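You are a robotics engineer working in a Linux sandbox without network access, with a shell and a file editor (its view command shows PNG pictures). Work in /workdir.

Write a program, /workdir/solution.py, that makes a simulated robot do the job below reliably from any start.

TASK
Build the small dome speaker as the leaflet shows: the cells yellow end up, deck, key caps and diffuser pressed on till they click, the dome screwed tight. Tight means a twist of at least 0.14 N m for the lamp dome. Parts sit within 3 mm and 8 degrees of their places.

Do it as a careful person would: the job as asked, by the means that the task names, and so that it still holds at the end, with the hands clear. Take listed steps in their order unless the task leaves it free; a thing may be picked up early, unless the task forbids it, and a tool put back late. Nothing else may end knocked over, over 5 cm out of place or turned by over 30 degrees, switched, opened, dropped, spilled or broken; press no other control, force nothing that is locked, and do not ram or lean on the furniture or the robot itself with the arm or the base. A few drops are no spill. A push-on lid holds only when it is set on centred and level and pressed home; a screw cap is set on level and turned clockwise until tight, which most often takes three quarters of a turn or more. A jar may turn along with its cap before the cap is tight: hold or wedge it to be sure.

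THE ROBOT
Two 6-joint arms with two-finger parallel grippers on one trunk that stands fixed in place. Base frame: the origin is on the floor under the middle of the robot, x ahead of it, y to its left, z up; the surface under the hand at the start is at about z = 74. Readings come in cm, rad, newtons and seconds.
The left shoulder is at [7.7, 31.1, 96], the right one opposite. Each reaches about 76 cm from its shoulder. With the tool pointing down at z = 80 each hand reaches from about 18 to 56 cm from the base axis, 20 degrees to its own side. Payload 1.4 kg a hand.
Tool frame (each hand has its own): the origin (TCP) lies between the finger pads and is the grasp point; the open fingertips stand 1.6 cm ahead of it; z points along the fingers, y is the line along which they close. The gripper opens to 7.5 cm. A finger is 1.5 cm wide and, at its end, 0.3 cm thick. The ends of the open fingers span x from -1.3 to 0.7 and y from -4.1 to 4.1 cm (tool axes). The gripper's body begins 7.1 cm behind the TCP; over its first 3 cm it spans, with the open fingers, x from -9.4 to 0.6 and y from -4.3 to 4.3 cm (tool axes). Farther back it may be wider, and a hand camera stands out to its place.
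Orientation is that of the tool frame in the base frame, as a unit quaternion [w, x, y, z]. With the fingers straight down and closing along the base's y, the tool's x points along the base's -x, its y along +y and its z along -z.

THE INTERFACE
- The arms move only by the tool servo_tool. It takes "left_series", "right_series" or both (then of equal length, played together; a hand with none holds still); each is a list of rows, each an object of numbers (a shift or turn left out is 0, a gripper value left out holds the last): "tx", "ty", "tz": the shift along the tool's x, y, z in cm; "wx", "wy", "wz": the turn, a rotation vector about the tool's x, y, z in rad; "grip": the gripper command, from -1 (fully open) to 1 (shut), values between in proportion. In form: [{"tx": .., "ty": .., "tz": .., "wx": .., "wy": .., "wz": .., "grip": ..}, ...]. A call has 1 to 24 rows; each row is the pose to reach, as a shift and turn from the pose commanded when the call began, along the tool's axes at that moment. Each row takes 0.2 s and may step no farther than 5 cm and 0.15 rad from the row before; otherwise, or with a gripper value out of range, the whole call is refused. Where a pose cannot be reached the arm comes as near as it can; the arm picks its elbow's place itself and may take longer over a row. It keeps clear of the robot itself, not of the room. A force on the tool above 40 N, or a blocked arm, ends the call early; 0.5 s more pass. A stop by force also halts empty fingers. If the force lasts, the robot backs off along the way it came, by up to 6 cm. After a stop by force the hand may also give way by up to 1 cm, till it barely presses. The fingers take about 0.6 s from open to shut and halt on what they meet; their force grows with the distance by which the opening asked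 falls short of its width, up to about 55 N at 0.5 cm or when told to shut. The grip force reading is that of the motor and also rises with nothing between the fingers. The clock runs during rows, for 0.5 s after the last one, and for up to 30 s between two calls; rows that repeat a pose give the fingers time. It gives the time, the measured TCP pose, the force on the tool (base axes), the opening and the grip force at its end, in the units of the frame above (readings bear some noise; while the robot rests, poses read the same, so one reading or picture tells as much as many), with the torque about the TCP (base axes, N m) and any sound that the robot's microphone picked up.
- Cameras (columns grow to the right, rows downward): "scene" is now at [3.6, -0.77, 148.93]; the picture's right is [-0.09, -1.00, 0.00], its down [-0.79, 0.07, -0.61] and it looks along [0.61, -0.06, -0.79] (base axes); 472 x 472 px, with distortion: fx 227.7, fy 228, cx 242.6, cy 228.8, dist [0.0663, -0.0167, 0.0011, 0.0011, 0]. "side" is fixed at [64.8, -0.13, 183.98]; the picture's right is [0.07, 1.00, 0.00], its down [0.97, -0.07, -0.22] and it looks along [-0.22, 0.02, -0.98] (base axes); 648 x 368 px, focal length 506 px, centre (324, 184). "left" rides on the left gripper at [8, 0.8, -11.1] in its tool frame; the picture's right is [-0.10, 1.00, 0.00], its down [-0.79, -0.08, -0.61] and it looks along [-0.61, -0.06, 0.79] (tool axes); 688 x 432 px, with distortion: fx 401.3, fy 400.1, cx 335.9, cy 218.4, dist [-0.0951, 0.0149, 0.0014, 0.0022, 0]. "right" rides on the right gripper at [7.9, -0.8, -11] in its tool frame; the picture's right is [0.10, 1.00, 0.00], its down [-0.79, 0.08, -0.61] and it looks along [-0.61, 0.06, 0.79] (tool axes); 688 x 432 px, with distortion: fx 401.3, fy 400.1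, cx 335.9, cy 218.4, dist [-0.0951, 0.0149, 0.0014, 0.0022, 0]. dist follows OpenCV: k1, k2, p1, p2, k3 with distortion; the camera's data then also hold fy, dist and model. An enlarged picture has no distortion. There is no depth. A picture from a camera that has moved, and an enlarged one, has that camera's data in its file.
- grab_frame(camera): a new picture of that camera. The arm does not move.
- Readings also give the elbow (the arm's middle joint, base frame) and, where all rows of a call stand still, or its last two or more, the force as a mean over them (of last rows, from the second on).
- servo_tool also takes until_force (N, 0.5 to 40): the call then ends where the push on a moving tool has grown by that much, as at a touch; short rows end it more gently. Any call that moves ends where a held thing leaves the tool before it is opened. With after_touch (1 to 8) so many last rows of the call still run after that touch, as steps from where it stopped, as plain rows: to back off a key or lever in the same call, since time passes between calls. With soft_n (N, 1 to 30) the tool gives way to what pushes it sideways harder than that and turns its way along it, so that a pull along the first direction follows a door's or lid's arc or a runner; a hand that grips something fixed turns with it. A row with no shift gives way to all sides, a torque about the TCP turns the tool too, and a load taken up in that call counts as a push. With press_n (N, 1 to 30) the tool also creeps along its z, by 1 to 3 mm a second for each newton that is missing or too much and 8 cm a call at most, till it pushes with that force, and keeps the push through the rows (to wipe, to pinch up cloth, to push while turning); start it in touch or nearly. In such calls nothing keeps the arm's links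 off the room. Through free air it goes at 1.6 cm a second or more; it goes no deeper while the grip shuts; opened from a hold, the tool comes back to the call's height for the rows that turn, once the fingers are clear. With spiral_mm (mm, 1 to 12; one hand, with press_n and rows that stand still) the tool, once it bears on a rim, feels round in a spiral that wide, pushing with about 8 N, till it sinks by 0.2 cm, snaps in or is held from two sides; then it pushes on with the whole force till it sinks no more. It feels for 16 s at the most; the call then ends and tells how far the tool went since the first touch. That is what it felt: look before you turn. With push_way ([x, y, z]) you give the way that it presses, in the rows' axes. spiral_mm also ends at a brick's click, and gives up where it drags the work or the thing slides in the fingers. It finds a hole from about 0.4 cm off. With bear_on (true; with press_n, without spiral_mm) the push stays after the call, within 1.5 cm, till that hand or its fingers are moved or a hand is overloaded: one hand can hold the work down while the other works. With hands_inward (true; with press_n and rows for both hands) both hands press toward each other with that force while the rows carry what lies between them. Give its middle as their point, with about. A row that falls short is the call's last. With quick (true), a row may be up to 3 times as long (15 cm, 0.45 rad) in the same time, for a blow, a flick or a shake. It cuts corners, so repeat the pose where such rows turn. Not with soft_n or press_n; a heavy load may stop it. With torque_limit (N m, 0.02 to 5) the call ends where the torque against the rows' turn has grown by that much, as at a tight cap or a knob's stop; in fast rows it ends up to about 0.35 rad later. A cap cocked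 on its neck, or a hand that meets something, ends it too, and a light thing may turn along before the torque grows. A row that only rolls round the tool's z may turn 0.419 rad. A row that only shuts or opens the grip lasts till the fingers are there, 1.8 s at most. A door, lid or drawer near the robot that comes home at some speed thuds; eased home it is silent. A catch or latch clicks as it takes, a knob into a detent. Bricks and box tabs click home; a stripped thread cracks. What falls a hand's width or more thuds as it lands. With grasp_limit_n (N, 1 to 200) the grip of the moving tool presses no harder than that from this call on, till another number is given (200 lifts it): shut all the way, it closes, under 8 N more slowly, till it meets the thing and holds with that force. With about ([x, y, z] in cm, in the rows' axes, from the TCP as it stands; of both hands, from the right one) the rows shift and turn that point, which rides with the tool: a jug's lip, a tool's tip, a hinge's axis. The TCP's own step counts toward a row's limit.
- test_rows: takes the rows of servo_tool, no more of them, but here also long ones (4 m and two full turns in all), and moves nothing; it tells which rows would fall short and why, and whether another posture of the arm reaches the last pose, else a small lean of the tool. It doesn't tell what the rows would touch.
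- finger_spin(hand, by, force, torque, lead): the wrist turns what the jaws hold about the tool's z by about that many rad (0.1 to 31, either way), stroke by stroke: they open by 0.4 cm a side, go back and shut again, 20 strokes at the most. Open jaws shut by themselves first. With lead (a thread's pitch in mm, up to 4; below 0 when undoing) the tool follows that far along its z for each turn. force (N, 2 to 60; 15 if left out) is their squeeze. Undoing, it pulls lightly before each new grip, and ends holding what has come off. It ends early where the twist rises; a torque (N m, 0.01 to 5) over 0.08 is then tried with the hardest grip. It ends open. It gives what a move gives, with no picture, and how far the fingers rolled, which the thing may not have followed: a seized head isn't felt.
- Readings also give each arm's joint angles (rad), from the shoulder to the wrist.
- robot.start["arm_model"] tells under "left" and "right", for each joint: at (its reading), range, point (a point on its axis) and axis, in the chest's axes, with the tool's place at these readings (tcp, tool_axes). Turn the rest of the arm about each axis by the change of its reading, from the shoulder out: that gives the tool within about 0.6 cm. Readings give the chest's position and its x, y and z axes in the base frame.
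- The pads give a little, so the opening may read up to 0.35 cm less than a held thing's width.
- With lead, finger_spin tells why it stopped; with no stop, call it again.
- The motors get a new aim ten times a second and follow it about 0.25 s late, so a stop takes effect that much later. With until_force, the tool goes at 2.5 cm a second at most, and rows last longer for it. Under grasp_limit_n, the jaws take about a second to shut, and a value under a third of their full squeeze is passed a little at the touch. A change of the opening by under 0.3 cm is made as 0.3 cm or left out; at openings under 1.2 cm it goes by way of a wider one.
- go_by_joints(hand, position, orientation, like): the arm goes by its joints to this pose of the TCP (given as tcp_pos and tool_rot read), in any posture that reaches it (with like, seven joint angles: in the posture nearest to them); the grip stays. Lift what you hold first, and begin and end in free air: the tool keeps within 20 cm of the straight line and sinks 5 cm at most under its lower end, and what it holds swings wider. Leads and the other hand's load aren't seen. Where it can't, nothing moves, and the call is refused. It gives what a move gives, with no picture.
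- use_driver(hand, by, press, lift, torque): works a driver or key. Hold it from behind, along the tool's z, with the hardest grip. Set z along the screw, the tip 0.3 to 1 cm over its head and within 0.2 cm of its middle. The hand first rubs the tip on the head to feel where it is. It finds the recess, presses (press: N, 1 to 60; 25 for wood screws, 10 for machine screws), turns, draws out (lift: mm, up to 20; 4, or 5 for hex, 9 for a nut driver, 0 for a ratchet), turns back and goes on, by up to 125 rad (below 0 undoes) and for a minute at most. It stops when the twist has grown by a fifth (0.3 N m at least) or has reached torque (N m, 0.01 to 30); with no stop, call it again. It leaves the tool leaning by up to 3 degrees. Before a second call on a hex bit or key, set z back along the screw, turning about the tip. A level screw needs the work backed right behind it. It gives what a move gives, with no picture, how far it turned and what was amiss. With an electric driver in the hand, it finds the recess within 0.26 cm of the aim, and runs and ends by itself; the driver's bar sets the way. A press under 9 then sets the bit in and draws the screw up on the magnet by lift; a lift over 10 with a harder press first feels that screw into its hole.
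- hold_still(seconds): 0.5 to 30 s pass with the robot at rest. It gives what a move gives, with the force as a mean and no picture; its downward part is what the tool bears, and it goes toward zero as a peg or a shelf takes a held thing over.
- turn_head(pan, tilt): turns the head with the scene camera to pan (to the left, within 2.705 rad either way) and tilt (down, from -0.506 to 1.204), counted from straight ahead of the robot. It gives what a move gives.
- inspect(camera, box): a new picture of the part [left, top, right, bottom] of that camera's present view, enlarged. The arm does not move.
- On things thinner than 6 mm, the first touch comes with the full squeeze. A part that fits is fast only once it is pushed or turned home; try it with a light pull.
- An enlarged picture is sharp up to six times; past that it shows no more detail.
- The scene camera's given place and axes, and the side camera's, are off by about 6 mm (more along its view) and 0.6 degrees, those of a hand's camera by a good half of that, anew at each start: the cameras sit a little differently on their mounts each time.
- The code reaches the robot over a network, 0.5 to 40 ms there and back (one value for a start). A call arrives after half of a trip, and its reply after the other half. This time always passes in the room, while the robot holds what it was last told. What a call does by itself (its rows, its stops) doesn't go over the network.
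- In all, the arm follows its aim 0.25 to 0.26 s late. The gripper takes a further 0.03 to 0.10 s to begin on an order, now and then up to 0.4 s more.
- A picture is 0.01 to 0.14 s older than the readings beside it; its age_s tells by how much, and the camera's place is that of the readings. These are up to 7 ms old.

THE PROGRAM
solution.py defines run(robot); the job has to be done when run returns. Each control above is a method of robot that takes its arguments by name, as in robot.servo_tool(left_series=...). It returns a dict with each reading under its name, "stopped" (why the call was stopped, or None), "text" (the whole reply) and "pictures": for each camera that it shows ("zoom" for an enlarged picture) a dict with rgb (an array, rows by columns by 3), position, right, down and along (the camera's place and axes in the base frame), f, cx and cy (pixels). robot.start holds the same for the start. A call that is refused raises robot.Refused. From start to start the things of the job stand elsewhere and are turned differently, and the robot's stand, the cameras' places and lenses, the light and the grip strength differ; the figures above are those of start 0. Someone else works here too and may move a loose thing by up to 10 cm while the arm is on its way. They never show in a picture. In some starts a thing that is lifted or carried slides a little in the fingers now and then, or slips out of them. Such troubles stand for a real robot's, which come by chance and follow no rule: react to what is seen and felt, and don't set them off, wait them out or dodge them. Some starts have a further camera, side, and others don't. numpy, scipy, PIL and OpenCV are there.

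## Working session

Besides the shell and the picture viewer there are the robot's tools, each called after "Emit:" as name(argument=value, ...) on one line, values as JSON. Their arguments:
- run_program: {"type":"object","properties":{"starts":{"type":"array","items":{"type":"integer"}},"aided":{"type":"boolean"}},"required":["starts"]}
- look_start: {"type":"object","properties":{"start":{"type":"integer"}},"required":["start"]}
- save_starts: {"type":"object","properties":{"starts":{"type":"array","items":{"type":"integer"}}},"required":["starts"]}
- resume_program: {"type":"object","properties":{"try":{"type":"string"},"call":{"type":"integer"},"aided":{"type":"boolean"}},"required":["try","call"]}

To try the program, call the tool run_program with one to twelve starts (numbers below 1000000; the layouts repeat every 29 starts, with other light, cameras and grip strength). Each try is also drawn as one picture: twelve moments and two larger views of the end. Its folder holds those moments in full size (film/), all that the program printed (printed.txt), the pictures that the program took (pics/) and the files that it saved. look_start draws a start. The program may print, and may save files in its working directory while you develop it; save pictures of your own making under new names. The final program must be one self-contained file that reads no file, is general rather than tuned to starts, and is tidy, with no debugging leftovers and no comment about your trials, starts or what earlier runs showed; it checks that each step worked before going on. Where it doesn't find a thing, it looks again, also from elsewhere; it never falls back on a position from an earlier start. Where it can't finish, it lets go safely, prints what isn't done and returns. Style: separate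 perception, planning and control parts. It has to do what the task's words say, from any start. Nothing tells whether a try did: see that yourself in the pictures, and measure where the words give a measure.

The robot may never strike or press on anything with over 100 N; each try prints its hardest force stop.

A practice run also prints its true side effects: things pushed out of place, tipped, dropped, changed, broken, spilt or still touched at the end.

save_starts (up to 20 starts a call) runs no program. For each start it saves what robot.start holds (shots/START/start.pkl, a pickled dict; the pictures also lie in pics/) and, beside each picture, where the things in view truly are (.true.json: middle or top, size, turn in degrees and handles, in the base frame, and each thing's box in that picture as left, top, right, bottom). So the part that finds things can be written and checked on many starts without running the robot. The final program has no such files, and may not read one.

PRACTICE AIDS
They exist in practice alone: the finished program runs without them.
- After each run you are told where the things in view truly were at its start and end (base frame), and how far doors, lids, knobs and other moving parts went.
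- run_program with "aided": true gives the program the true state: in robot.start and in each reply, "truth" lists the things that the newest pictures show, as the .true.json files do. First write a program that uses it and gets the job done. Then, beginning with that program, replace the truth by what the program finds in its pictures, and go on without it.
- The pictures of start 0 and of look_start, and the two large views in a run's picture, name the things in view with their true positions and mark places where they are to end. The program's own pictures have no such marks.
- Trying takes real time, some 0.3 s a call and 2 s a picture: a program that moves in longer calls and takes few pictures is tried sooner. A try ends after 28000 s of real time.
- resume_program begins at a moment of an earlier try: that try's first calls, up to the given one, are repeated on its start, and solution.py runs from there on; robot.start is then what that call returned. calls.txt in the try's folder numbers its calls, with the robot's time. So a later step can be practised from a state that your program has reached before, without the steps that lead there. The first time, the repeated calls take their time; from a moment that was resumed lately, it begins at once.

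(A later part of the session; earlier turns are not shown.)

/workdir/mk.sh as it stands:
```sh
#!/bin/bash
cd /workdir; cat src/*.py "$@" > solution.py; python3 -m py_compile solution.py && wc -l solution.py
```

```bash
cd /workdir; sed -n 214,262p runs/026_start46/log.txt | grep -v " h " | cut -c1-220; awk '($1>=381 && $1<=390)||($1>=426&&$1<=433)' runs/026_start46/steps.txt | cut -c1-200; grep -l "left the tool" runs/0*/log.txt | while read f; do echo $f $(grep -B3 "left the tool" $f | grep -o " [lr] [a-z ]* OK" | tr '\n' ' '); done
```

```text
[361 356s] DONE spacer [ 0.03  0.01  0.08 -0.    0.    0.7 ] [('speaker foot', [32.7, -0.2, 79.2], -90.0), ('spacer sleeve', [32.7, -3.4, 80.5], -138.0), ('spacer sleeve', [32.7, 3.0, 80.5], -126.0), ('lamp deck', [58.7,
[361 356s] STEP fit driver
[364 362s] travel l [55.67 31.31 81.85] h2 t20 miss [ 0.12 -0.08  0.26] gap 4.58
[365 362s]   sight p76 l driver OK sc 0.62 n 341 col 0.80 sur 4 d [ 0.05 -0.01 -0.11] [  0.6  -1.1 179.5] err [-1.85  1.19 -0.14] yaw 1.1 lean 0.2/0
[369 371s] travel l [57.17 31.49 79.14] h-99 t0 miss [0.08 0.15 0.11] gap 4.58
[370 371s]   sight p77 l driver OK sc 0.61 n 320 col 0.63 sur 3 d [-0.    0.09 -0.02] [-0.4 -0.2  0.2] err [-1.79  1.16 -0.16] yaw 1.2 lean 0.3/0
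[374 374s] lower l to 1.09 left 1.01 miss [-0.18 -0.04  1.01] [0.75 0.01 0.09] F [ 2.3 -0.5 -0.4]
[375 374s]   sight p78 l driver OK sc 0.64 n 320 col 0.62 sur 3 d [0.   0.01 0.06] [-0.3 -0.1  0.2] err [-1.79  1.15 -0.14] yaw 1.3 lean 0.4/0
[381 378s] lower l to 0.00 left 0.04 miss [ 0.13 -0.07  0.04] [-0.12  0.07  0.15] F [-6.7  0.6  0.1]
[382 379s] clamp gap 3.25
[384 381s]   sight p79 l driver OK sc 0.66 n 283 col 0.59 sur 1 d [-0.05 -0.04 -0.02] [-0.9 -0.1  0.1] err [-1.75  1.19 -0.03] yaw 1.3 lean 1.6/1
[386 384s] TEXT servo_tool stopped in row 5 (left hand): the held thing left the tool; the commanded pose is now the measured one
[386 384s] TROUBLE the left hand was stopped on its way
[393 393s] travel l [25. 45. 98.] h34 t-0 miss [ 0.26 -0.12 -0.05] gap 1.0
[396 400s] travel r [ 24. -48.  98.] h-40 t-0 miss [-0.05  0.18 -0.08] gap 7.45
[403 400s] find driver True [54.19 24.89 75.43] 68 [0. 0. 1.] [([56.0, 23.9, 75.4], 0)]
[403 400s] STEP fit driver
[406 409s] travel r [ 22.33 -19.23  99.02] h65 t40 miss [ 0.25 -0.16  0.17] gap 7.45
[409 414s] travel l [52.76 25.04 81.95] h-6 t20 miss [-0.27  0.    0.25] gap 4.6
[410 414s] find driver True [54.25 25.06 75.29] -113 [ 0.01 -0.    1.  ] [([56.0, 23.9, 75.4], 0)]
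[411 414s]   sight p88 l driver OK sc 0.55 n 347 col 0.83 sur 0 d [ 0.  0. -0.] [ 0. -0. -0.] err [-1.75  1.16 -0.11] yaw 1.2 lean 0.7/0
[414 423s] travel l [54.25 25.23 79.19] h-83 t4 miss [0.19 0.06 0.35] gap 4.6
[415 423s]   sight p89 l driver OK sc 0.61 n 317 col 0.70 sur 5 d [ 0.13  0.05 -0.03] [0.  0.  0.3] err [-1.76  1.1  -0.1 ] yaw 1.3 lean 0.7/0
[421 428s] lower l to 1.08 left 0.99 miss [-0.06  0.02  0.99] [0.11 0.27 0.06] F [ 4.5 -0.1  0. ]
[422 428s]   sight p90 l driver OK sc 0.60 n 318 col 0.72 sur 4 d [-0.04  0.   -0.03] [0.1 0.1 0.2] err [-1.75  1.11 -0.11] yaw 1.4 lean 0.7/0
[426 431s] lower l to 0.00 left -0.15 miss [-0.   -0.11 -0.15] [-0.01  0.09 -0.13] F [ 6.9 -2.3 -0.4]
[427 432s] clamp gap 3.25
[429 434s]   sight p91 l driver OK sc 0.65 n 278 col 0.66 sur 1 d [ 0.06  0.05 -0.02] [ 0.2 -0.   0.2] err [-1.79  1.15  0.  ] yaw 1.7 lean 1.5/1
[431 436s] TEXT servo_tool stopped in row 1 (left hand): the held thing left the tool; the commanded pose is now the measured one
[431 436s] TROUBLE the left hand was stopped on its way
[437 444s] travel l [25. 45. 98.] h34 t-0 miss [ 0.46 -0.07  0.01] gap 1.0
[440 451s] travel r [ 24. -48.  98.] h-40 t-0 miss [-0.17  0.11 -0.18] gap 7.45
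[447 451s] find driver True [53.31 25.07 75.45] 64 [0. 0. 1.] [([55.1, 24.1, 75.4], 0)]
[447 451s] STEP fit driver
[451 461s] travel r [ 22.32 -19.24  99.02] h65 t40 miss [ 0.3  -0.24  0.18] gap 7.45
381 l 1 read [59.5  29.96 77.51] lag [-0.03 -0.06 -0.01] [0.07 0.   0.38] F [-6.7  0.6  0.1] T [-0.02 -0.04  0.02] gap 4.58
382 l 1 read [59.52 29.96 77.54] lag [-0.01 -0.06  0.02] [ 0.24 -0.01  0.29] F [-2.8 -0.7  0.3] T [ 0.02 -0.03 -0.05] gap 3.25
383 l 4 read [59.36 30.05 79.46] lag [-0.15  0.03 -0.76] [ 0.72 -0.05  0.29] F [ 6.1 -0.7 -1.5] T [ 0.04 -0.01  0.01] gap 3.25
385 l 1 read [58.99 30.01 79.8 ] lag [-0.29  0.01 -1.17] [ 0.98  0.06 -0.01] F [ 8.1 -0.3 -2.3] T [ 0.06  0.01 -0.01] gap 3.25
386 l 15 read [54.33 18.18 83.92] lag [0. 0. 0.] [0. 0. 0.] F [-0.7 -1.  -0.5] T [-0.02  0.01  0.03] gap 0.0
387 l 1 read [54.34 18.19 83.93] lag [0.01 0.01 0.01] [0. 0. 0.] F [-0.7 -0.4 -0.4] T [-0.03 -0.02 -0.02] gap 0.0
388 l 1 read [54.29 18.18 83.95] lag [-0.04  0.    0.03] [0. 0. 0.] F [-1.5  0.7 -0.7] T [ 0.05  0.01 -0.03] gap 1.0
389 r 1 read [ 23.48 -19.22  99.52] lag [ 0.07 -0.02  0.05] [-0.12  0.07  0.11] F [-0.1  1.4 -2.1] T [ 0.02 -0.02 -0.02] gap 7.45
426 l 1 read [56.22 23.56 77.25] lag [ 0.09  0.04 -0.04] [-0.02  0.06  0.16] F [ 6.9 -2.3 -0.4] T [-0.01  0.05  0.02] gap 4.6
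427 l 1 read [56.27 23.48 77.3 ] lag [ 0.14 -0.04  0.01] [-0.17  0.05  0.33] F [1.4 0.  0.8] T [0.04 0.08 0.04] gap 3.25
428 l 4 read [55.81 23.5  79.15] lag [-0.29 -0.03 -0.84] [0.94 0.43 0.29] F [-4.9  1.1 -1.6] T [-0.01 -0.05  0.  ] gap 3.25
430 l 1 read [55.42 23.43 79.8 ] lag [-0.32 -0.02 -0.87] [1.01 0.26 0.17] F [-7.1  1.4 -0.9] T [-0.03 -0.02  0.01] gap 3.38
431 l 12 read [55.29 22.84 80.48] lag [0. 0. 0.] [0. 0. 0.] F [-2.9  0.6 -0.8] T [ 0.    0.04 -0.03] gap 0.0
432 l 1 read [55.3  22.84 80.49] lag [0.01 0.   0.01] [0. 0. 0.] F [-2.8  0.  -0.2] T [-0.02 -0.01  0.  ] gap 0.0
433 l 1 read [55.41 22.83 80.61] lag [ 0.12 -0.01  0.13] [-0.16 -0.01  0.01] F [-2.5  0.  -0.2] T [ 0.01 -0.01  0.  ] gap 1.0
runs/020_start2/log.txt r deck OK
runs/021_start6/log.txt
runs/022_start15/log.txt r l OK l cell OK r cell OK
runs/022_start19/log.txt
runs/024_start44/log.txt l driver OK
runs/026_start46/log.txt l driver OK l driver OK
runs/026_start60/log.txt r foot OK
```

```bash
cd /workdir; ./mk.sh; grep -n -i "truth\|pickle\|open(\|debug\|trial\|TODO" solution.py | head; cp solution.py dev/bak/final_027.py
```

```text
2219 solution.py
701:    """Pulls each trial step onto the nearby edges; returns the best step, its score and its information.
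737:        for reach, blur, trials, widths in ((24, 1.5, 150, (5, 4, 3, 3, 2, 2, 1.5, 1.5)),
747:            steps = random.normal(size=(trials, 6)) @ np.linalg.cholesky(scatter).T
890:    def support(outline, trial):
893:        return outline.peaks(trial, 1, 1.2, 1)[1][:, 0] @ outline.weights / (outline.weights.sum() + 10)
895:    trials = []
898:        trials += [(support(outline, core.frame @ upright(0, 0, 0, yaw)), yaw)
901:    for _, yaw in sorted(trials, reverse=True):
```

Emit:
run_program(starts=[20,21,22,23,24,25,26,27,28,107,140,173])

```text
start 20: the program ran to its end; ended at 958 s after 980 calls; force stops 0; side effects: none; picture: runs/027_start20/film.png
truly, at the start (base frame, cm): speaker foot middle [57.6, 1.3, 79.2], turned -98.0 degrees; battery cell middle [44.7, 22.7, 76.1], turned -90.0 degrees; battery cell middle [44.7, 17.2, 76.1], turned -90.0 degrees; circuit board middle [54.0, 23.2, 75.1], turned -65.0 degrees; spacer sleeve middle [44.7, 33.7, 75.2], turned -90.0 degrees; spacer sleeve middle [44.7, 28.2, 75.2], turned -90.0 degrees; speaker driver middle [54.0, 35.2, 75.4], turned -120.0 degrees; grille sleeve middle [55.0, -39.5, 78.9], turned -86.0 degrees; lamp deck middle [54.3, -25.1, 75.4], turned -51.0 degrees; power key cap middle [44.5, -21.2, 74.9], turned -86.0 degrees; light key cap middle [44.8, -25.7, 74.9], turned -86.0 degrees; light diffuser middle [46.0, -43.2, 76.3], turned -86.0 degrees; lamp dome middle [46.3, -33.3, 77.6], turned -86.0 degrees; left speaker tray middle [50.5, 27.7, 74.7], turned -90.0 degrees; right speaker tray middle [51.2, -31.8, 74.7], turned -86.0 degrees
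truly, at the end (base frame, cm): speaker foot middle [31.6, 0.3, 79.2], turned -95.0 degrees; battery cell middle [29.7, 1.9, 77.5], turned -31.0 degrees; battery cell middle [29.6, -0.8, 77.5], turned -124.0 degrees; circuit board middle [31.6, 0.3, 80.2], turned -95.0 degrees; spacer sleeve middle [31.9, 3.6, 80.5], turned -154.0 degrees; spacer sleeve middle [31.3, -2.8, 80.5], turned -144.0 degrees; speaker driver middle [31.6, 0.4, 82.3], turned -94.0 degrees; grille sleeve middle [31.7, 0.4, 79.5], turned -30.0 degrees; lamp deck middle [31.6, 0.3, 84.6], turned -95.0 degrees; power key cap middle [28.5, 2.5, 85.1], turned 29.0 degrees; light key cap middle [28.2, -1.3, 85.1], turned -71.0 degrees; light diffuser middle [31.6, 0.3, 86.4], turned -20.0 degrees; lamp dome middle [31.6, 0.3, 87.7], turned -33.0 degrees; left speaker tray middle [50.5, 27.7, 74.7], turned -90.0 degrees; right speaker tray middle [51.2, -31.8, 74.7], turned -86.0 degrees
The speaker is built.

start 21: the program ran to its end; ended at 987 s after 978 calls; force stops 0; side effects: none; picture: runs/027_start21/film.png
truly, at the start (base frame, cm): speaker foot middle [57.3, -8.9, 79.2], turned -60.0 degrees; battery cell middle [44.7, 12.7, 76.1], turned -90.0 degrees; battery cell middle [44.7, 7.2, 76.1], turned -90.0 degrees; circuit board middle [54.0, 13.2, 75.1], turned -65.0 degrees; spacer sleeve middle [44.7, 23.7, 75.2], turned -90.0 degrees; spacer sleeve middle [44.7, 18.2, 75.2], turned -90.0 degrees; speaker driver middle [54.0, 25.2, 75.4], turned -120.0 degrees; grille sleeve middle [56.1, -45.6, 78.9], turned -78.0 degrees; lamp deck middle [53.2, -31.4, 75.4], turned -43.0 degrees; power key cap middle [43.0, -29.1, 74.9], turned -78.0 degrees;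 light diffuser middle [47.7, -50.5, 76.3], turned -78.0 degrees; lamp dome middle [46.6, -40.8, 77.6], turned -78.0 degrees; right speaker tray middle [51.2, -38.5, 74.7], turned -78.0 degrees; left speaker tray middle [50.5, 17.7, 74.7], turned -90.0 degrees
truly, at the end (base frame, cm): speaker foot middle [30.9, -1.1, 79.2], turned -77.0 degrees; battery cell middle [28.7, -0.3, 77.5], turned 176.0 degrees; battery cell middle [29.3, -2.9, 77.5], turned -95.0 degrees; circuit board middle [30.9, -1.2, 80.2], turned -76.0 degrees; spacer sleeve middle [30.2, 1.9, 80.5], turned -132.0 degrees; spacer sleeve middle [31.6, -4.3, 80.5], turned -125.0 degrees; speaker driver middle [30.9, -1.2, 82.3], turned -76.0 degrees; grille sleeve middle [30.9, -1.2, 79.5], turned -31.0 degrees; lamp deck middle [30.9, -1.1, 84.6], turned -77.0 degrees; power key cap middle [27.3, 0.0, 85.1], turned -83.0 degrees; light key cap middle [28.2, -3.7, 85.1], turned -34.0 degrees; light diffuser middle [30.9, -1.1, 86.4], turned 5.0 degrees; lamp dome middle [30.9, -1.1, 87.7], turned -23.0 degrees; right speaker tray middle [51.2, -38.5, 74.7], turned -78.0 degrees; left speaker tray middle [50.5, 17.7, 74.7], turned -90.0 degrees
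The speaker is built.

start 22: the program ran to its end; ended at 1178 s after 977 calls; force stops 0; side effects: none; picture: runs/027_start22/film.png
truly, at the start (base frame, cm): speaker foot middle [57.9, -1.4, 79.2], turned 132.0 degrees; battery cell middle [44.7, 22.7, 76.1], turned -90.0 degrees; battery cell middle [44.7, 17.2, 76.1], turned -90.0 degrees; circuit board middle [54.0, 23.2, 75.1], turned -65.0 degrees; spacer sleeve middle [44.7, 33.7, 75.2], turned -90.0 degrees; spacer sleeve middle [44.7, 28.2, 75.2], turned -90.0 degrees; speaker driver middle [54.0, 35.2, 75.4], turned -120.0 degrees; grille sleeve middle [51.2, -37.4, 78.9], turned -98.0 degrees; lamp deck middle [53.5, -23.1, 75.4], turned -63.0 degrees; power key cap middle [44.8, -17.3, 74.9], turned -98.0 degrees; light key cap middle [44.1, -21.7, 74.9], turned -98.0 degrees; light diffuser middle [41.6, -39.1, 76.3], turned -98.0 degrees; lamp dome middle [44.0, -29.5, 77.6], turned -98.0 degrees; right speaker tray middle [49.1, -29.0, 74.7], turned -98.0 degrees; left speaker tray middle [50.5, 27.7, 74.7], turned -90.0 degrees
truly, at the end (base frame, cm): speaker foot middle [32.5, -0.2, 79.2], turned -100.0 degrees; battery cell middle [30.8, 1.4, 77.5], turned -50.0 degrees; battery cell middle [30.3, -1.3, 77.5], turned -130.0 degrees; circuit board middle [32.5, -0.2, 80.2], turned -100.0 degrees; spacer sleeve middle [32.0, -3.5, 80.5], turned -140.0 degrees; speaker driver middle [32.5, -0.2, 82.3], turned -100.0 degrees; grille sleeve middle [32.5, -0.3, 79.5], turned -39.0 degrees; lamp deck middle [48.7, -12.2, 76.0], turned -72.0 degrees; power key cap middle [44.8, -17.3, 74.9], turned -98.0 degrees; light key cap middle [44.1, -21.8, 74.9], turned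 -98.0 degrees; light diffuser middle [41.6, -39.1, 76.3], turned -98.0 degrees; lamp dome middle [44.0, -29.5, 77.6], turned -98.0 degrees; right speaker tray middle [49.1, -29.0, 74.7], turned -98.0 degrees; left speaker tray middle [50.5, 27.7, 74.7], turned -90.0 degrees
Stopped because the deck is nowhere to be seen. Not done: fit the deck, fit the red key cap, fit the yellow key cap, fit the diffuser, fit the dome, screw the dome tight.

start 23: the program ran to its end; ended at 1002 s after 992 calls; force stops 0; side effects: none; picture: runs/027_start23/film.png
truly, at the start (base frame, cm): speaker foot middle [56.2, 2.4, 79.2], turned 160.0 degrees; battery cell middle [44.7, 22.7, 76.1], turned -90.0 degrees; battery cell middle [44.7, 17.2, 76.1], turned -90.0 degrees; circuit board middle [54.0, 23.2, 75.1], turned -65.0 degrees; spacer sleeve middle [44.7, 33.7, 75.2], turned -90.0 degrees; spacer sleeve middle [44.7, 28.2, 75.2], turned -90.0 degrees; speaker driver middle [54.0, 35.2, 75.4], turned -120.0 degrees; grille sleeve middle [55.3, -40.2, 78.9], turned -81.0 degrees; lamp deck middle [53.4, -25.8, 75.4], turned -46.0 degrees; power key cap middle [43.3, -22.8, 74.9], turned -81.0 degrees; light diffuser middle [46.6, -44.5, 76.3], turned -81.0 degrees; lamp dome middle [46.1, -34.7, 77.6], turned -81.0 degrees; right speaker tray middle [50.9, -32.8, 74.7], turned -81.0 degrees; left speaker tray middle [50.5, 27.7, 74.7], turned -90.0 degrees
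truly, at the end (base frame, cm): speaker foot middle [31.1, 0.1, 79.2], turned -107.0 degrees; battery cell middle [29.6, 2.0, 77.5], turned -58.0 degrees; battery cell middle [28.8, -0.6, 77.5], turned -140.0 degrees; circuit board middle [31.1, 0.1, 80.2], turned -107.0 degrees; spacer sleeve middle [32.1, 3.2, 80.5], turned -140.0 degrees; spacer sleeve middle [30.2, -2.9, 80.5], turned -150.0 degrees; speaker driver middle [31.1, 0.1, 82.3], turned -107.0 degrees; grille sleeve middle [31.2, 0.1, 79.5], turned -16.0 degrees; lamp deck middle [31.1, 0.1, 84.6], turned -108.0 degrees; power key cap middle [28.6, 3.0, 85.1], turned 18.0 degrees; light key cap middle [27.4, -0.7, 85.1], turned -60.0 degrees; light diffuser middle [31.1, 0.1, 86.4], turned -12.0 degrees; lamp dome middle [31.1, 0.1, 87.7], turned -29.0 degrees; right speaker tray middle [50.9, -32.8, 74.7], turned -81.0 degrees; left speaker tray middle [50.5, 27.7, 74.7], turned -90.0 degrees
The speaker is built.

start 24: the program ran to its end; ended at 958 s after 971 calls; force stops 0; side effects: none; picture: runs/027_start24/film.png
truly, at the start (base frame, cm): speaker foot middle [51.1, -4.3, 79.2], turned -94.0 degrees; battery cell middle [44.7, 17.7, 76.1], turned -90.0 degrees; battery cell middle [44.7, 12.2, 76.1], turned -90.0 degrees; circuit board middle [54.0, 18.2, 75.1], turned -65.0 degrees; spacer sleeve middle [44.7, 28.7, 75.2], turned -90.0 degrees; spacer sleeve middle [44.7, 23.2, 75.2], turned -90.0 degrees; speaker driver middle [54.0, 30.2, 75.4], turned -120.0 degrees; grille sleeve middle [55.4, -41.1, 78.9], turned -85.0 degrees; lamp deck middle [54.4, -26.7, 75.4], turned -50.0 degrees; power key cap middle [44.5, -23.0, 74.9], turned -85.0 degrees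; light key cap middle [44.9, -27.5, 74.9], turned -85.0 degrees; light diffuser middle [46.5, -44.9, 76.3], turned -85.0 degrees; lamp dome middle [46.6, -35.1, 77.6], turned -85.0 degrees; right speaker tray middle [51.5, -33.4, 74.7], turned -85.0 degrees; left speaker tray middle [50.5, 22.7, 74.7], turned -90.0 degrees
truly, at the end (base frame, cm): speaker foot middle [31.9, -1.1, 79.2], turned -91.0 degrees; battery cell middle [29.9, 0.3, 77.5], turned 149.0 degrees; battery cell middle [29.9, -2.4, 77.5], turned -110.0 degrees; circuit board middle [31.9, -1.1, 80.2], turned -91.0 degrees; spacer sleeve middle [31.8, -4.3, 80.5], turned -150.0 degrees; spacer sleeve middle [31.9, 2.1, 80.5], turned -140.0 degrees; speaker driver middle [31.9, -1.1, 82.3], turned -91.0 degrees; grille sleeve middle [31.8, -1.1, 79.5], turned -33.0 degrees; lamp deck middle [31.9, -1.1, 84.6], turned -91.0 degrees; power key cap middle [28.6, 0.9, 85.1], turned -116.0 degrees; light key cap middle [28.5, -2.9, 85.1], turned -55.0 degrees; light diffuser middle [31.9, -1.1, 86.4], turned -35.0 degrees; lamp dome middle [31.9, -1.1, 87.7], turned -37.0 degrees; right speaker tray middle [51.5, -33.4, 74.7], turned -85.0 degrees; left speaker tray middle [50.5, 22.7, 74.7], turned -90.0 degrees
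The speaker is built.

start 25: the program ran to its end; ended at 972 s after 967 calls; force stops 0; side effects: none; picture: runs/027_start25/film.png
truly, at the start (base frame, cm): speaker foot middle [63.5, -11.0, 79.2], turned 73.0 degrees; battery cell middle [49.7, 17.7, 76.1], turned -90.0 degrees; battery cell middle [49.7, 12.2, 76.1], turned -90.0 degrees; circuit board middle [59.0, 18.2, 75.1], turned -65.0 degrees; spacer sleeve middle [49.7, 28.7, 75.2], turned -90.0 degrees; spacer sleeve middle [49.7, 23.2, 75.2], turned -90.0 degrees; speaker driver middle [59.0, 30.2, 75.4], turned -120.0 degrees; grille sleeve middle [57.6, -45.5, 78.9], turned -100.0 degrees; lamp deck middle [60.3, -31.3, 75.4], turned -65.0 degrees; light diffuser middle [48.0, -46.9, 76.3], turned -100.0 degrees; lamp dome middle [50.7, -37.5, 77.6], turned -100.0 degrees; left speaker tray middle [55.5, 22.7, 74.7], turned -90.0 degrees; right speaker tray middle [55.8, -37.1, 74.7], turned -100.0 degrees
truly, at the end (base frame, cm): speaker foot middle [32.3, -0.3, 79.2], turned -134.0 degrees; battery cell middle [29.9, 0.1, 77.5], turned -174.0 degrees; battery cell middle [31.8, 2.0, 77.5], turned -77.0 degrees; circuit board middle [32.3, -0.4, 80.2], turned -134.0 degrees; spacer sleeve middle [30.0, -2.6, 80.5], turned -145.0 degrees; spacer sleeve middle [34.5, 2.0, 80.5], turned -127.0 degrees; speaker driver middle [32.3, -0.4, 82.3], turned -134.0 degrees; grille sleeve middle [32.3, -0.3, 79.5], turned -75.0 degrees; lamp deck middle [32.3, -0.3, 84.6], turned -134.0 degrees; power key cap middle [31.2, 3.3, 85.1], turned -25.0 degrees; light key cap middle [28.6, 0.6, 85.1], turned -105.0 degrees; light diffuser middle [32.3, -0.3, 86.4], turned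 -24.0 degrees; lamp dome middle [32.3, -0.3, 87.7], turned -45.0 degrees; right speaker tray middle [55.8, -37.1, 74.7], turned -100.0 degrees
The speaker is built.

start 26: the program ran to its end; ended at 959 s after 964 calls; force stops 0; side effects: none; picture: runs/027_start26/film.png
truly, at the start (base frame, cm): speaker foot middle [57.1, -2.5, 79.2], turned 6.0 degrees; battery cell middle [44.7, 22.7, 76.1], turned -90.0 degrees; battery cell middle [44.7, 17.2, 76.1], turned -90.0 degrees; circuit board middle [54.0, 23.2, 75.1], turned -65.0 degrees; spacer sleeve middle [44.7, 33.7, 75.2], turned -90.0 degrees; spacer sleeve middle [44.7, 28.2, 75.2], turned -90.0 degrees; speaker driver middle [54.0, 35.2, 75.4], turned -120.0 degrees; grille sleeve middle [53.3, -41.1, 78.9], turned -92.0 degrees; lamp deck middle [54.1, -26.6, 75.4], turned -57.0 degrees; power key cap middle [44.8, -21.8, 74.9], turned -92.0 degrees; light key cap middle [44.6, -26.3, 74.9], turned -92.0 degrees; light diffuser middle [44.0, -43.7, 76.3], turned -92.0 degrees; lamp dome middle [45.4, -34.0, 77.6], turned -92.0 degrees; right speaker tray middle [50.4, -33.0, 74.7], turned -92.0 degrees; left speaker tray middle [50.5, 27.7, 74.7], turned -90.0 degrees
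truly, at the end (base frame, cm): speaker foot middle [32.1, -0.1, 79.2], turned -77.0 degrees; battery cell middle [29.9, 0.7, 77.5], turned 154.0 degrees; battery cell middle [30.5, -1.8, 77.5], turned -105.0 degrees; circuit board middle [32.1, -0.1, 80.2], turned -77.0 degrees; spacer sleeve middle [31.4, 3.0, 80.5], turned -157.0 degrees; speaker driver middle [32.1, -0.1, 82.3], turned -77.0 degrees; grille sleeve middle [32.1, -0.1, 79.5], turned -26.0 degrees; lamp deck middle [32.1, -0.1, 84.6], turned -77.0 degrees; power key cap middle [28.5, 1.0, 85.1], turned -108.0 degrees; light key cap middle [29.3, -2.7, 85.1], turned -59.0 degrees; light diffuser middle [32.1, -0.1, 86.4], turned -39.0 degrees; lamp dome middle [32.1, -0.1, 87.7], turned -49.0 degrees; left speaker tray middle [50.5, 27.7, 74.7], turned -90.0 degrees; right speaker tray middle [50.4, -33.0, 74.7], turned -92.0 degrees
The speaker is built.

start 27: the program ran to its end; ended at 1012 s after 993 calls; force stops 0; side effects: none; picture: runs/027_start27/film.png
truly, at the start (base frame, cm): speaker foot middle [57.6, 2.9, 79.2], turned 43.0 degrees; battery cell middle [44.7, 22.7, 76.1], turned -90.0 degrees; battery cell middle [44.7, 17.2, 76.1], turned -90.0 degrees; circuit board middle [54.0, 23.2, 75.1], turned -65.0 degrees; spacer sleeve middle [44.7, 33.7, 75.2], turned -90.0 degrees; spacer sleeve middle [44.7, 28.2, 75.2], turned -90.0 degrees; speaker driver middle [54.0, 35.2, 75.4], turned -120.0 degrees; grille sleeve middle [53.7, -38.8, 78.9], turned -92.0 degrees; lamp deck middle [54.5, -24.4, 75.4], turned -57.0 degrees; power key cap middle [45.2, -19.5, 74.9], turned -92.0 degrees; light key cap middle [45.0, -24.0, 74.9], turned -92.0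 degrees; light diffuser middle [44.4, -41.5, 76.3], turned -92.0 degrees; lamp dome middle [45.7, -31.7, 77.6], turned -92.0 degrees; right speaker tray middle [50.8, -30.7, 74.7], turned -92.0 degrees; left speaker tray middle [50.5, 27.7, 74.7], turned -90.0 degrees
truly, at the end (base frame, cm): speaker foot middle [32.0, 0.9, 79.2], turned -80.0 degrees; battery cell middle [29.8, 1.8, 77.5], turned 151.0 degrees; battery cell middle [30.3, -0.8, 77.5], turned -119.0 degrees; circuit board middle [32.0, 0.9, 80.2], turned -80.0 degrees; spacer sleeve middle [31.4, 4.1, 80.5], turned -140.0 degrees; spacer sleeve middle [32.5, -2.2, 80.5], turned -138.0 degrees; speaker driver middle [31.9, 0.9, 82.3], turned -80.0 degrees; grille sleeve middle [32.0, 0.9, 79.5], turned -40.0 degrees; lamp deck middle [32.0, 0.9, 84.6], turned -80.0 degrees; power key cap middle [28.4, 2.2, 85.1], turned -115.0 degrees; light key cap middle [29.1, -1.6, 85.1], turned -62.0 degrees; light diffuser middle [32.0, 0.9, 86.4], turned -24.0 degrees; lamp dome middle [32.0, 0.9, 87.7], turned -51.0 degrees; left speaker tray middle [50.5, 27.7, 74.7], turned -90.0 degrees; right speaker tray middle [50.8, -30.7, 74.7], turned -92.0 degrees
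The speaker is built.

start 28: the program ran to its end; ended at 968 s after 964 calls; force stops 0; side effects: none; picture: runs/027_start28/film.png
truly, at the start (base frame, cm): speaker foot middle [49.7, -10.7, 79.2], turned -94.0 degrees; battery cell middle [44.7, 12.7, 76.1], turned -90.0 degrees; battery cell middle [44.7, 7.2, 76.1], turned -90.0 degrees; circuit board middle [54.0, 13.2, 75.1], turned -65.0 degrees; spacer sleeve middle [44.7, 23.7, 75.2], turned -90.0 degrees; spacer sleeve middle [44.7, 18.2, 75.2], turned -90.0 degrees; speaker driver middle [54.0, 25.2, 75.4], turned -120.0 degrees; grille sleeve middle [54.9, -50.6, 78.9], turned -83.0 degrees; lamp deck middle [53.4, -36.2, 75.4], turned -48.0 degrees; light key cap middle [44.0, -37.3, 74.9], turned -83.0 degrees; light diffuser middle [46.1, -54.7, 76.3], turned -83.0 degrees; lamp dome middle [45.9, -44.8, 77.6], turned -83.0 degrees; right speaker tray middle [50.7, -43.1, 74.7], turned -83.0 degrees; left speaker tray middle [50.5, 17.7, 74.7], turned -90.0 degrees
truly, at the end (base frame, cm): speaker foot middle [31.2, -0.5, 79.2], turned -85.0 degrees; battery cell middle [29.1, 0.6, 77.5], turned 167.0 degrees; battery cell middle [29.3, -2.0, 77.5], turned -103.0 degrees; circuit board middle [31.2, -0.5, 80.2], turned -85.0 degrees; spacer sleeve middle [31.5, -3.7, 80.5], turned -132.0 degrees; spacer sleeve middle [30.9, 2.6, 80.5], turned -123.0 degrees; speaker driver middle [31.2, -0.5, 82.3], turned -85.0 degrees; grille sleeve middle [31.2, -0.5, 79.5], turned -17.0 degrees; lamp deck middle [31.2, -0.5, 84.6], turned -85.0 degrees; power key cap middle [27.7, 1.1, 85.1], turned -96.0 degrees; light key cap middle [28.1, -2.7, 85.1], turned -37.0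 degrees; light diffuser middle [31.2, -0.5, 86.4], turned -7.0 degrees; lamp dome middle [31.2, -0.5, 87.7], turned -16.0 degrees; right speaker tray middle [50.7, -43.1, 74.7], turned -83.0 degrees; left speaker tray middle [50.5, 17.7, 74.7], turned -90.0 degrees
The speaker is built.

start 107: the program ran to its end; ended at 961 s after 972 calls; force stops 0; side effects: none; picture: runs/027_start107/film.png
truly, at the start (base frame, cm): speaker foot middle [57.6, 1.3, 79.2], turned -98.0 degrees; battery cell middle [44.7, 22.7, 76.1], turned -90.0 degrees; battery cell middle [44.7, 17.2, 76.1], turned -90.0 degrees; circuit board middle [54.0, 23.2, 75.1], turned -65.0 degrees; spacer sleeve middle [44.7, 28.2, 75.2], turned -90.0 degrees; speaker driver middle [54.0, 35.2, 75.4], turned -120.0 degrees; grille sleeve middle [55.0, -39.5, 78.9], turned -86.0 degrees; lamp deck middle [54.3, -25.1, 75.4], turned -51.0 degrees; power key cap middle [44.5, -21.2, 74.9], turned -86.0 degrees; light key cap middle [44.8, -25.7, 74.9], turned -86.0 degrees; light diffuser middle [46.0, -43.2, 76.3], turned -86.0 degrees; lamp dome middle [46.3, -33.3, 77.6], turned -86.0 degrees; right speaker tray middle [51.2, -31.8, 74.7], turned -86.0 degrees; left speaker tray middle [50.5, 27.7, 74.7], turned -90.0 degrees
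truly, at the end (base frame, cm): speaker foot middle [31.3, 0.1, 79.2], turned -96.0 degrees; battery cell middle [29.4, 1.6, 77.5], turned -46.0 degrees; battery cell middle [29.1, -1.1, 77.5], turned -125.0 degrees; circuit board middle [31.3, 0.0, 80.2], turned -96.0 degrees; spacer sleeve middle [30.9, -3.2, 80.5], turned -144.0 degrees; speaker driver middle [31.2, 0.0, 82.3], turned -96.0 degrees; grille sleeve middle [31.3, 0.0, 79.5], turned -32.0 degrees; lamp deck middle [31.3, 0.1, 84.6], turned -96.0 degrees; power key cap middle [28.2, 2.3, 85.1], turned 29.0 degrees; light key cap middle [27.8, -1.5, 85.1], turned -72.0 degrees; light diffuser middle [31.3, 0.1, 86.4], turned -11.0 degrees; lamp dome middle [31.3, 0.1, 87.7], turned -31.0 degrees; left speaker tray middle [50.5, 27.7, 74.7], turned -90.0 degrees; right speaker tray middle [51.2, -31.8, 74.7], turned -86.0 degrees
The speaker is built.

start 140: the program ran to its end; ended at 965 s after 982 calls; force stops 0; side effects: none; picture: runs/027_start140/film.png
truly, at the start (base frame, cm): speaker foot middle [51.1, -4.3, 79.2], turned -94.0 degrees; battery cell middle [44.7, 17.7, 76.1], turned -90.0 degrees; battery cell middle [44.7, 12.2, 76.1], turned -90.0 degrees; circuit board middle [54.0, 18.2, 75.1], turned -65.0 degrees; spacer sleeve middle [44.7, 28.7, 75.2], turned -90.0 degrees; spacer sleeve middle [44.7, 23.2, 75.2], turned -90.0 degrees; speaker driver middle [54.0, 30.2, 75.4], turned -120.0 degrees; grille sleeve middle [55.4, -41.1, 78.9], turned -85.0 degrees; lamp deck middle [54.4, -26.7, 75.4], turned -50.0 degrees; power key cap middle [44.5, -23.0, 74.9], turned -85.0 degrees; light diffuser middle [46.5, -44.9, 76.3], turned -85.0 degrees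; lamp dome middle [46.6, -35.1, 77.6], turned -85.0 degrees; right speaker tray middle [51.5, -33.4, 74.7], turned -85.0 degrees; left speaker tray middle [50.5, 22.7, 74.7], turned -90.0 degrees
truly, at the end (base frame, cm): speaker foot middle [31.5, -0.9, 79.2], turned -87.0 degrees; battery cell middle [29.4, 0.3, 77.5], turned 152.0 degrees; battery cell middle [29.6, -2.4, 77.5], turned -105.0 degrees; circuit board middle [31.5, -0.9, 80.2], turned -87.0 degrees; spacer sleeve middle [31.7, -4.1, 80.5], turned -147.0 degrees; spacer sleeve middle [31.3, 2.3, 80.5], turned -136.0 degrees; speaker driver middle [31.5, -0.9, 82.3], turned -87.0 degrees; grille sleeve middle [31.5, -0.9, 79.5], turned -30.0 degrees; lamp deck middle [31.5, -0.9, 84.6], turned -88.0 degrees; power key cap middle [28.1, 0.8, 85.1], turned -113.0 degrees; light key cap middle [28.3, -3.0, 85.1], turned -51.0 degrees; light diffuser middle [31.5, -0.9, 86.4], turned -19.0 degrees; lamp dome middle [31.5, -0.9, 87.7], turned -32.0 degrees; right speaker tray middle [51.5, -33.4, 74.7], turned -85.0 degrees; left speaker tray middle [50.5, 22.7, 74.7], turned -90.0 degrees
The speaker is built.

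start 173: the program ran to its end; ended at 956 s after 977 calls; force stops 0; side effects: none; picture: runs/027_start173/film.png
truly, at the start (base frame, cm): speaker foot middle [49.7, -10.7, 79.2], turned -94.0 degrees; battery cell middle [44.7, 12.7, 76.1], turned -90.0 degrees; battery cell middle [44.7, 7.2, 76.1], turned -90.0 degrees; circuit board middle [54.0, 13.2, 75.1], turned -65.0 degrees; spacer sleeve middle [44.7, 23.7, 75.2], turned -90.0 degrees; spacer sleeve middle [44.7, 18.2, 75.2], turned -90.0 degrees; speaker driver middle [54.0, 25.2, 75.4], turned -120.0 degrees; grille sleeve middle [54.9, -50.6, 78.9], turned -83.0 degrees; lamp deck middle [53.4, -36.2, 75.4], turned -48.0 degrees; power key cap middle [43.5, -32.8, 74.9], turned -83.0 degrees; light key cap middle [44.0, -37.3, 74.9], turned -83.0 degrees; light diffuser middle [46.1, -54.7, 76.3], turned -83.0 degrees; lamp dome middle [45.9, -44.8, 77.6], turned -83.0 degrees; right speaker tray middle [50.7, -43.1, 74.7], turned -83.0 degrees; left speaker tray middle [50.5, 17.7, 74.7], turned -90.0 degrees
truly, at the end (base frame, cm): speaker foot middle [31.2, 0.0, 79.2], turned -86.0 degrees; battery cell middle [29.1, 1.1, 77.5], turned 166.0 degrees; battery cell middle [29.3, -1.5, 77.5], turned -103.0 degrees; circuit board middle [31.1, -0.1, 80.2], turned -86.0 degrees; spacer sleeve middle [30.9, 3.1, 80.5], turned -133.0 degrees; spacer sleeve middle [31.4, -3.2, 80.5], turned -134.0 degrees; speaker driver middle [31.2, 0.0, 82.3], turned -86.0 degrees; grille sleeve middle [31.2, -0.1, 79.5], turned -16.0 degrees; lamp deck middle [31.2, 0.0, 84.6], turned -86.0 degrees; power key cap middle [27.7, 1.6, 85.1], turned -97.0 degrees; light key cap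 middle [28.0, -2.2, 85.1], turned -37.0 degrees; light diffuser middle [31.2, 0.0, 86.4], turned -8.0 degrees; lamp dome middle [31.2, 0.0, 87.7], turned -26.0 degrees; right speaker tray middle [50.7, -43.1, 74.7], turned -83.0 degrees; left speaker tray middle [50.5, 17.7, 74.7], turned -90.0 degrees
The speaker is built.
```

```bash
cd /workdir; cmp solution.py dev/bak/final_027.py && echo same; ls runs/027_start22 runs/027_start22/film; ls runs/027_start22/pics | wc -l; grep -n -v "inspect" runs/027_start22/calls.txt | grep -i "left the\|stopp\|snap" | head; sed -n 1,3p runs/027_start22/calls.txt | cut -c1-200
```

```text
same
runs/027_start22:
calls.txt
film
film.png
pics
printed.txt
solution.py

runs/027_start22/film:
00_0s.png
01_48s.png
02_96s.png
03_133s.png
04_183s.png
05_283s.png
06_390s.png
07_597s.png
08_703s.png
09_826s.png
10_1026s.png
11_1178s.png
530
1 0.8 s servo_tool
2 1.6 s servo_tool
3 3.6 s servo_tool
```

View /workdir/runs/027_start22/film.png

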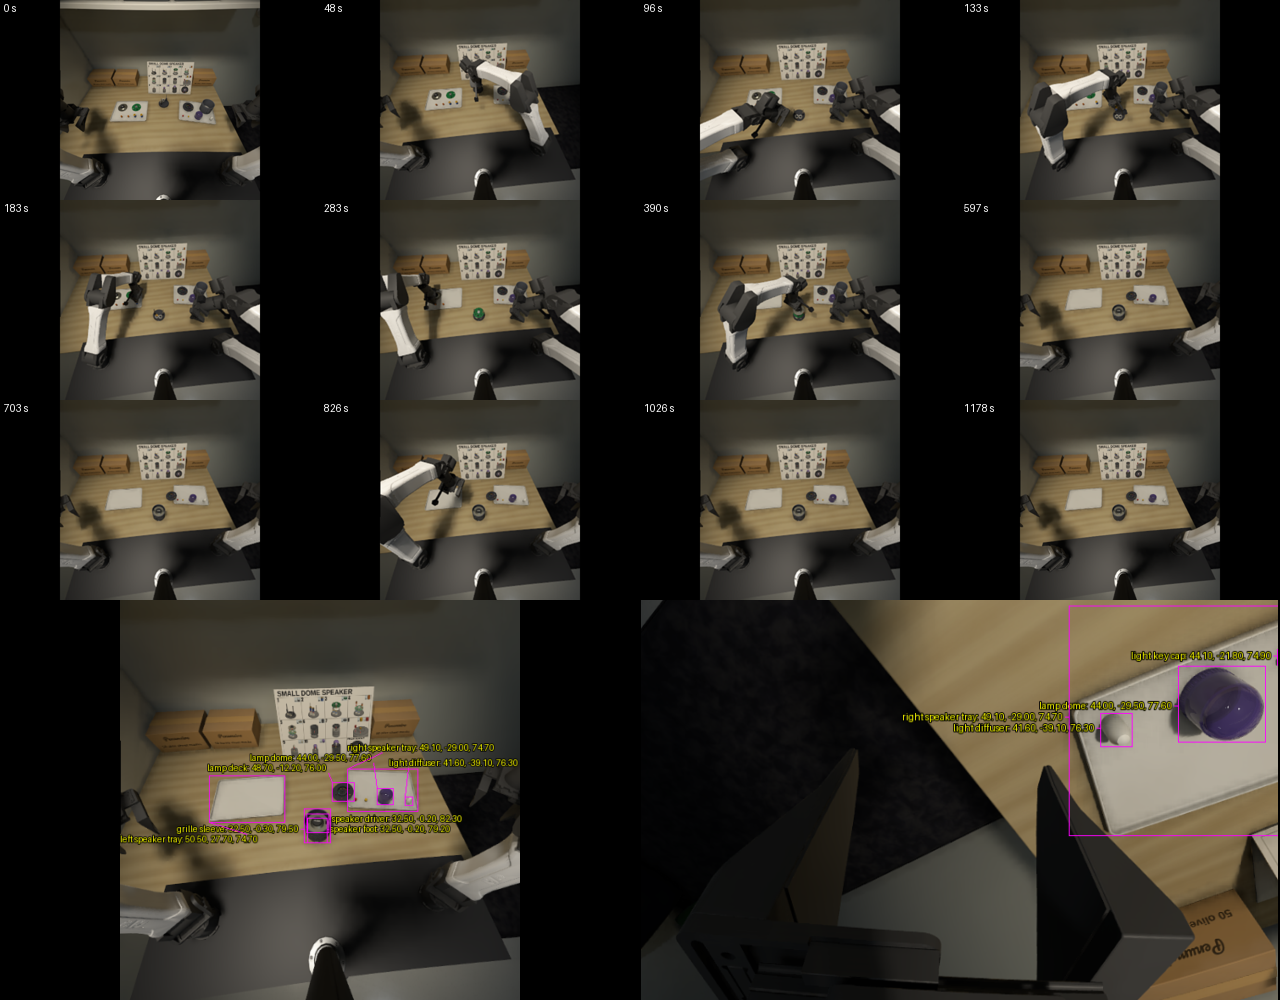

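```bash
cd /workdir; grep -n "" runs/027_start22/calls.txt | awk '$2>=470 && $2<=640' | grep -v servo_tool | head -60 | tr '\n' ';'; ls runs/027_start22/pics | grep png | sed -n '95,150p' | tr '\n' ' '; cat dev/mont.py
```

```text
476:476 474.1 s inspect;480:480 480.9 s inspect;491:491 488.7 s inspect;498:498 494.7 s inspect;509:509 510.9 s inspect;510:510 511.0 s inspect;511:511 511.0 s inspect;512:512 511.1 s inspect;513:513 511.1 s inspect;514:514 511.2 s inspect;515:515 511.2 s inspect;522:522 525.8 s inspect;531:531 539.9 s inspect;532:532 539.9 s inspect;533:533 539.9 s inspect;534:534 540.0 s inspect;535:535 540.0 s inspect;536:536 540.1 s inspect;537:537 540.1 s inspect;544:544 554.3 s inspect;552:552 567.9 s inspect;553:553 567.9 s inspect;554:554 568.0 s inspect;555:555 568.0 s inspect;556:556 568.1 s inspect;557:557 568.1 s inspect;558:558 568.2 s inspect;565:565 583.0 s inspect;575:575 598.0 s inspect;576:576 598.1 s inspect;577:577 598.1 s inspect;578:578 598.2 s inspect;579:579 598.2 s inspect;580:580 598.3 s inspect;581:581 598.3 s inspect;584:584 605.5 s inspect;587:587 611.0 s inspect;590:590 616.2 s inspect;594:594 621.2 s inspect;597:597 625.4 s inspect;603:603 637.0 s inspect;443_zoom.png 444_zoom.png 453_zoom.png 457_zoom.png 462_zoom.png 474_zoom.png 479_zoom.png 480_zoom.png 486_zoom.png 487_zoom.png 496_zoom.png 497_zoom.png 512_zoom.png 513_zoom.png 518_zoom.png 522_zoom.png 534_zoom.png 541_zoom.png 553_zoom.png 554_zoom.png 555_zoom.png 556_zoom.png 557_zoom.png 558_zoom.png 559_zoom.png 566_zoom.png 576_zoom.png 577_zoom.png 578_zoom.png 579_zoom.png 580_zoom.png 581_zoom.png 582_zoom.png 589_zoom.png 598_zoom.png 599_zoom.png 600_zoom.png 601_zoom.png 602_zoom.png 603_zoom.png 604_zoom.png 611_zoom.png 622_zoom.png 623_zoom.png 624_zoom.png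 625_zoom.png 626_zoom.png 627_zoom.png 628_zoom.png 631_zoom.png 634_zoom.png 637_zoom.png 641_zoom.png 644_zoom.png 651_zoom.png 654_zoom.png import sys,glob
from PIL import Image, ImageDraw
def mont(fs,cols,out,scale=1.0,rot=False,gain=None):
    ims=[Image.open(f).convert('RGB') for f in fs]
    w=int(max(i.width for i in ims)*scale); h=int(max(i.height for i in ims)*scale)
    W=Image.new('RGB',(w*cols,h*((len(ims)+cols-1)//cols)))
    for k,(i,f) in enumerate(zip(ims,fs)):
        if rot: i=i.rotate(180)
        if gain: i=i.point(lambda v:int(255*(v/255)**gain))
        i=i.resize((int(i.width*scale),int(i.height*scale)),Image.LANCZOS)
        ImageDraw.Draw(i).text((3,3),f.split('/')[-1],fill=(255,255,0))
        W.paste(i,((k%cols)*w,(k//cols)*h))
    W.save(out)
if __name__=='__main__':
    import argparse
    a=argparse.ArgumentParser(); a.add_argument('fs',nargs='+'); a.add_argument('-c',type=int,default=3); a.add_argument('-s',type=float,default=1); a.add_argument('-r',action='store_true'); a.add_argument('-g',type=float,default=None); a.add_argument('-o',default='/tmp/a.png')
    a=a.parse_args(); mont(a.fs,a.c,a.o,a.s,a.r,a.g)
```

```bash
cd /workdir/runs/027_start22/pics; python3 /workdir/dev/mont.py 518_zoom.png 522_zoom.png 534_zoom.png 541_zoom.png 555_zoom.png 566_zoom.png 589_zoom.png 611_zoom.png 578_zoom.png -c 3 -s 0.62 -g 0.6 -o /tmp/a.png
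```

```text
(no output)
```

View /tmp/a.png

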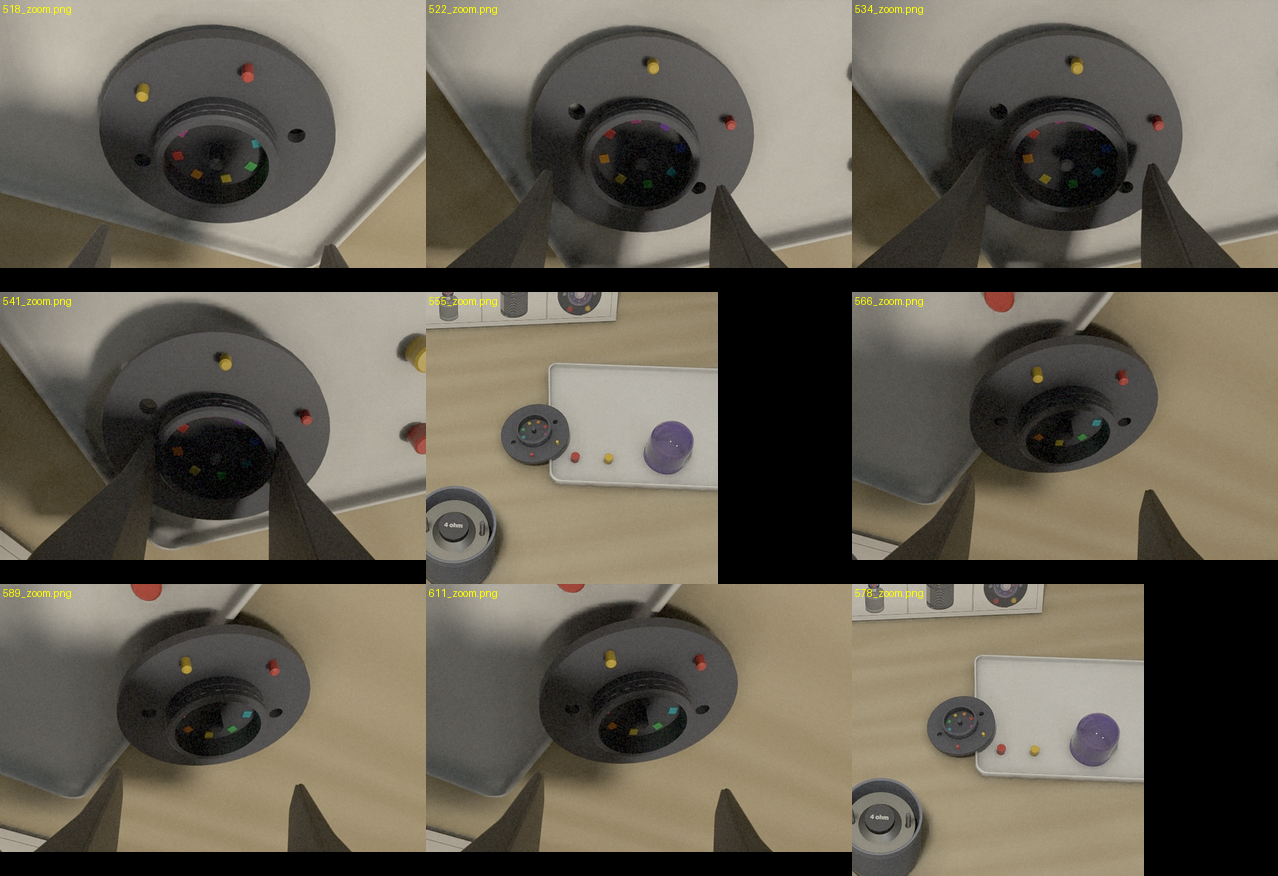

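Emit:
save_starts(starts=[22])

```text
shots/22: start.pkl, pics/000_scene.true.json, pics/000_right.true.json, pics/000_left.true.json, pics/000_side.true.json
```

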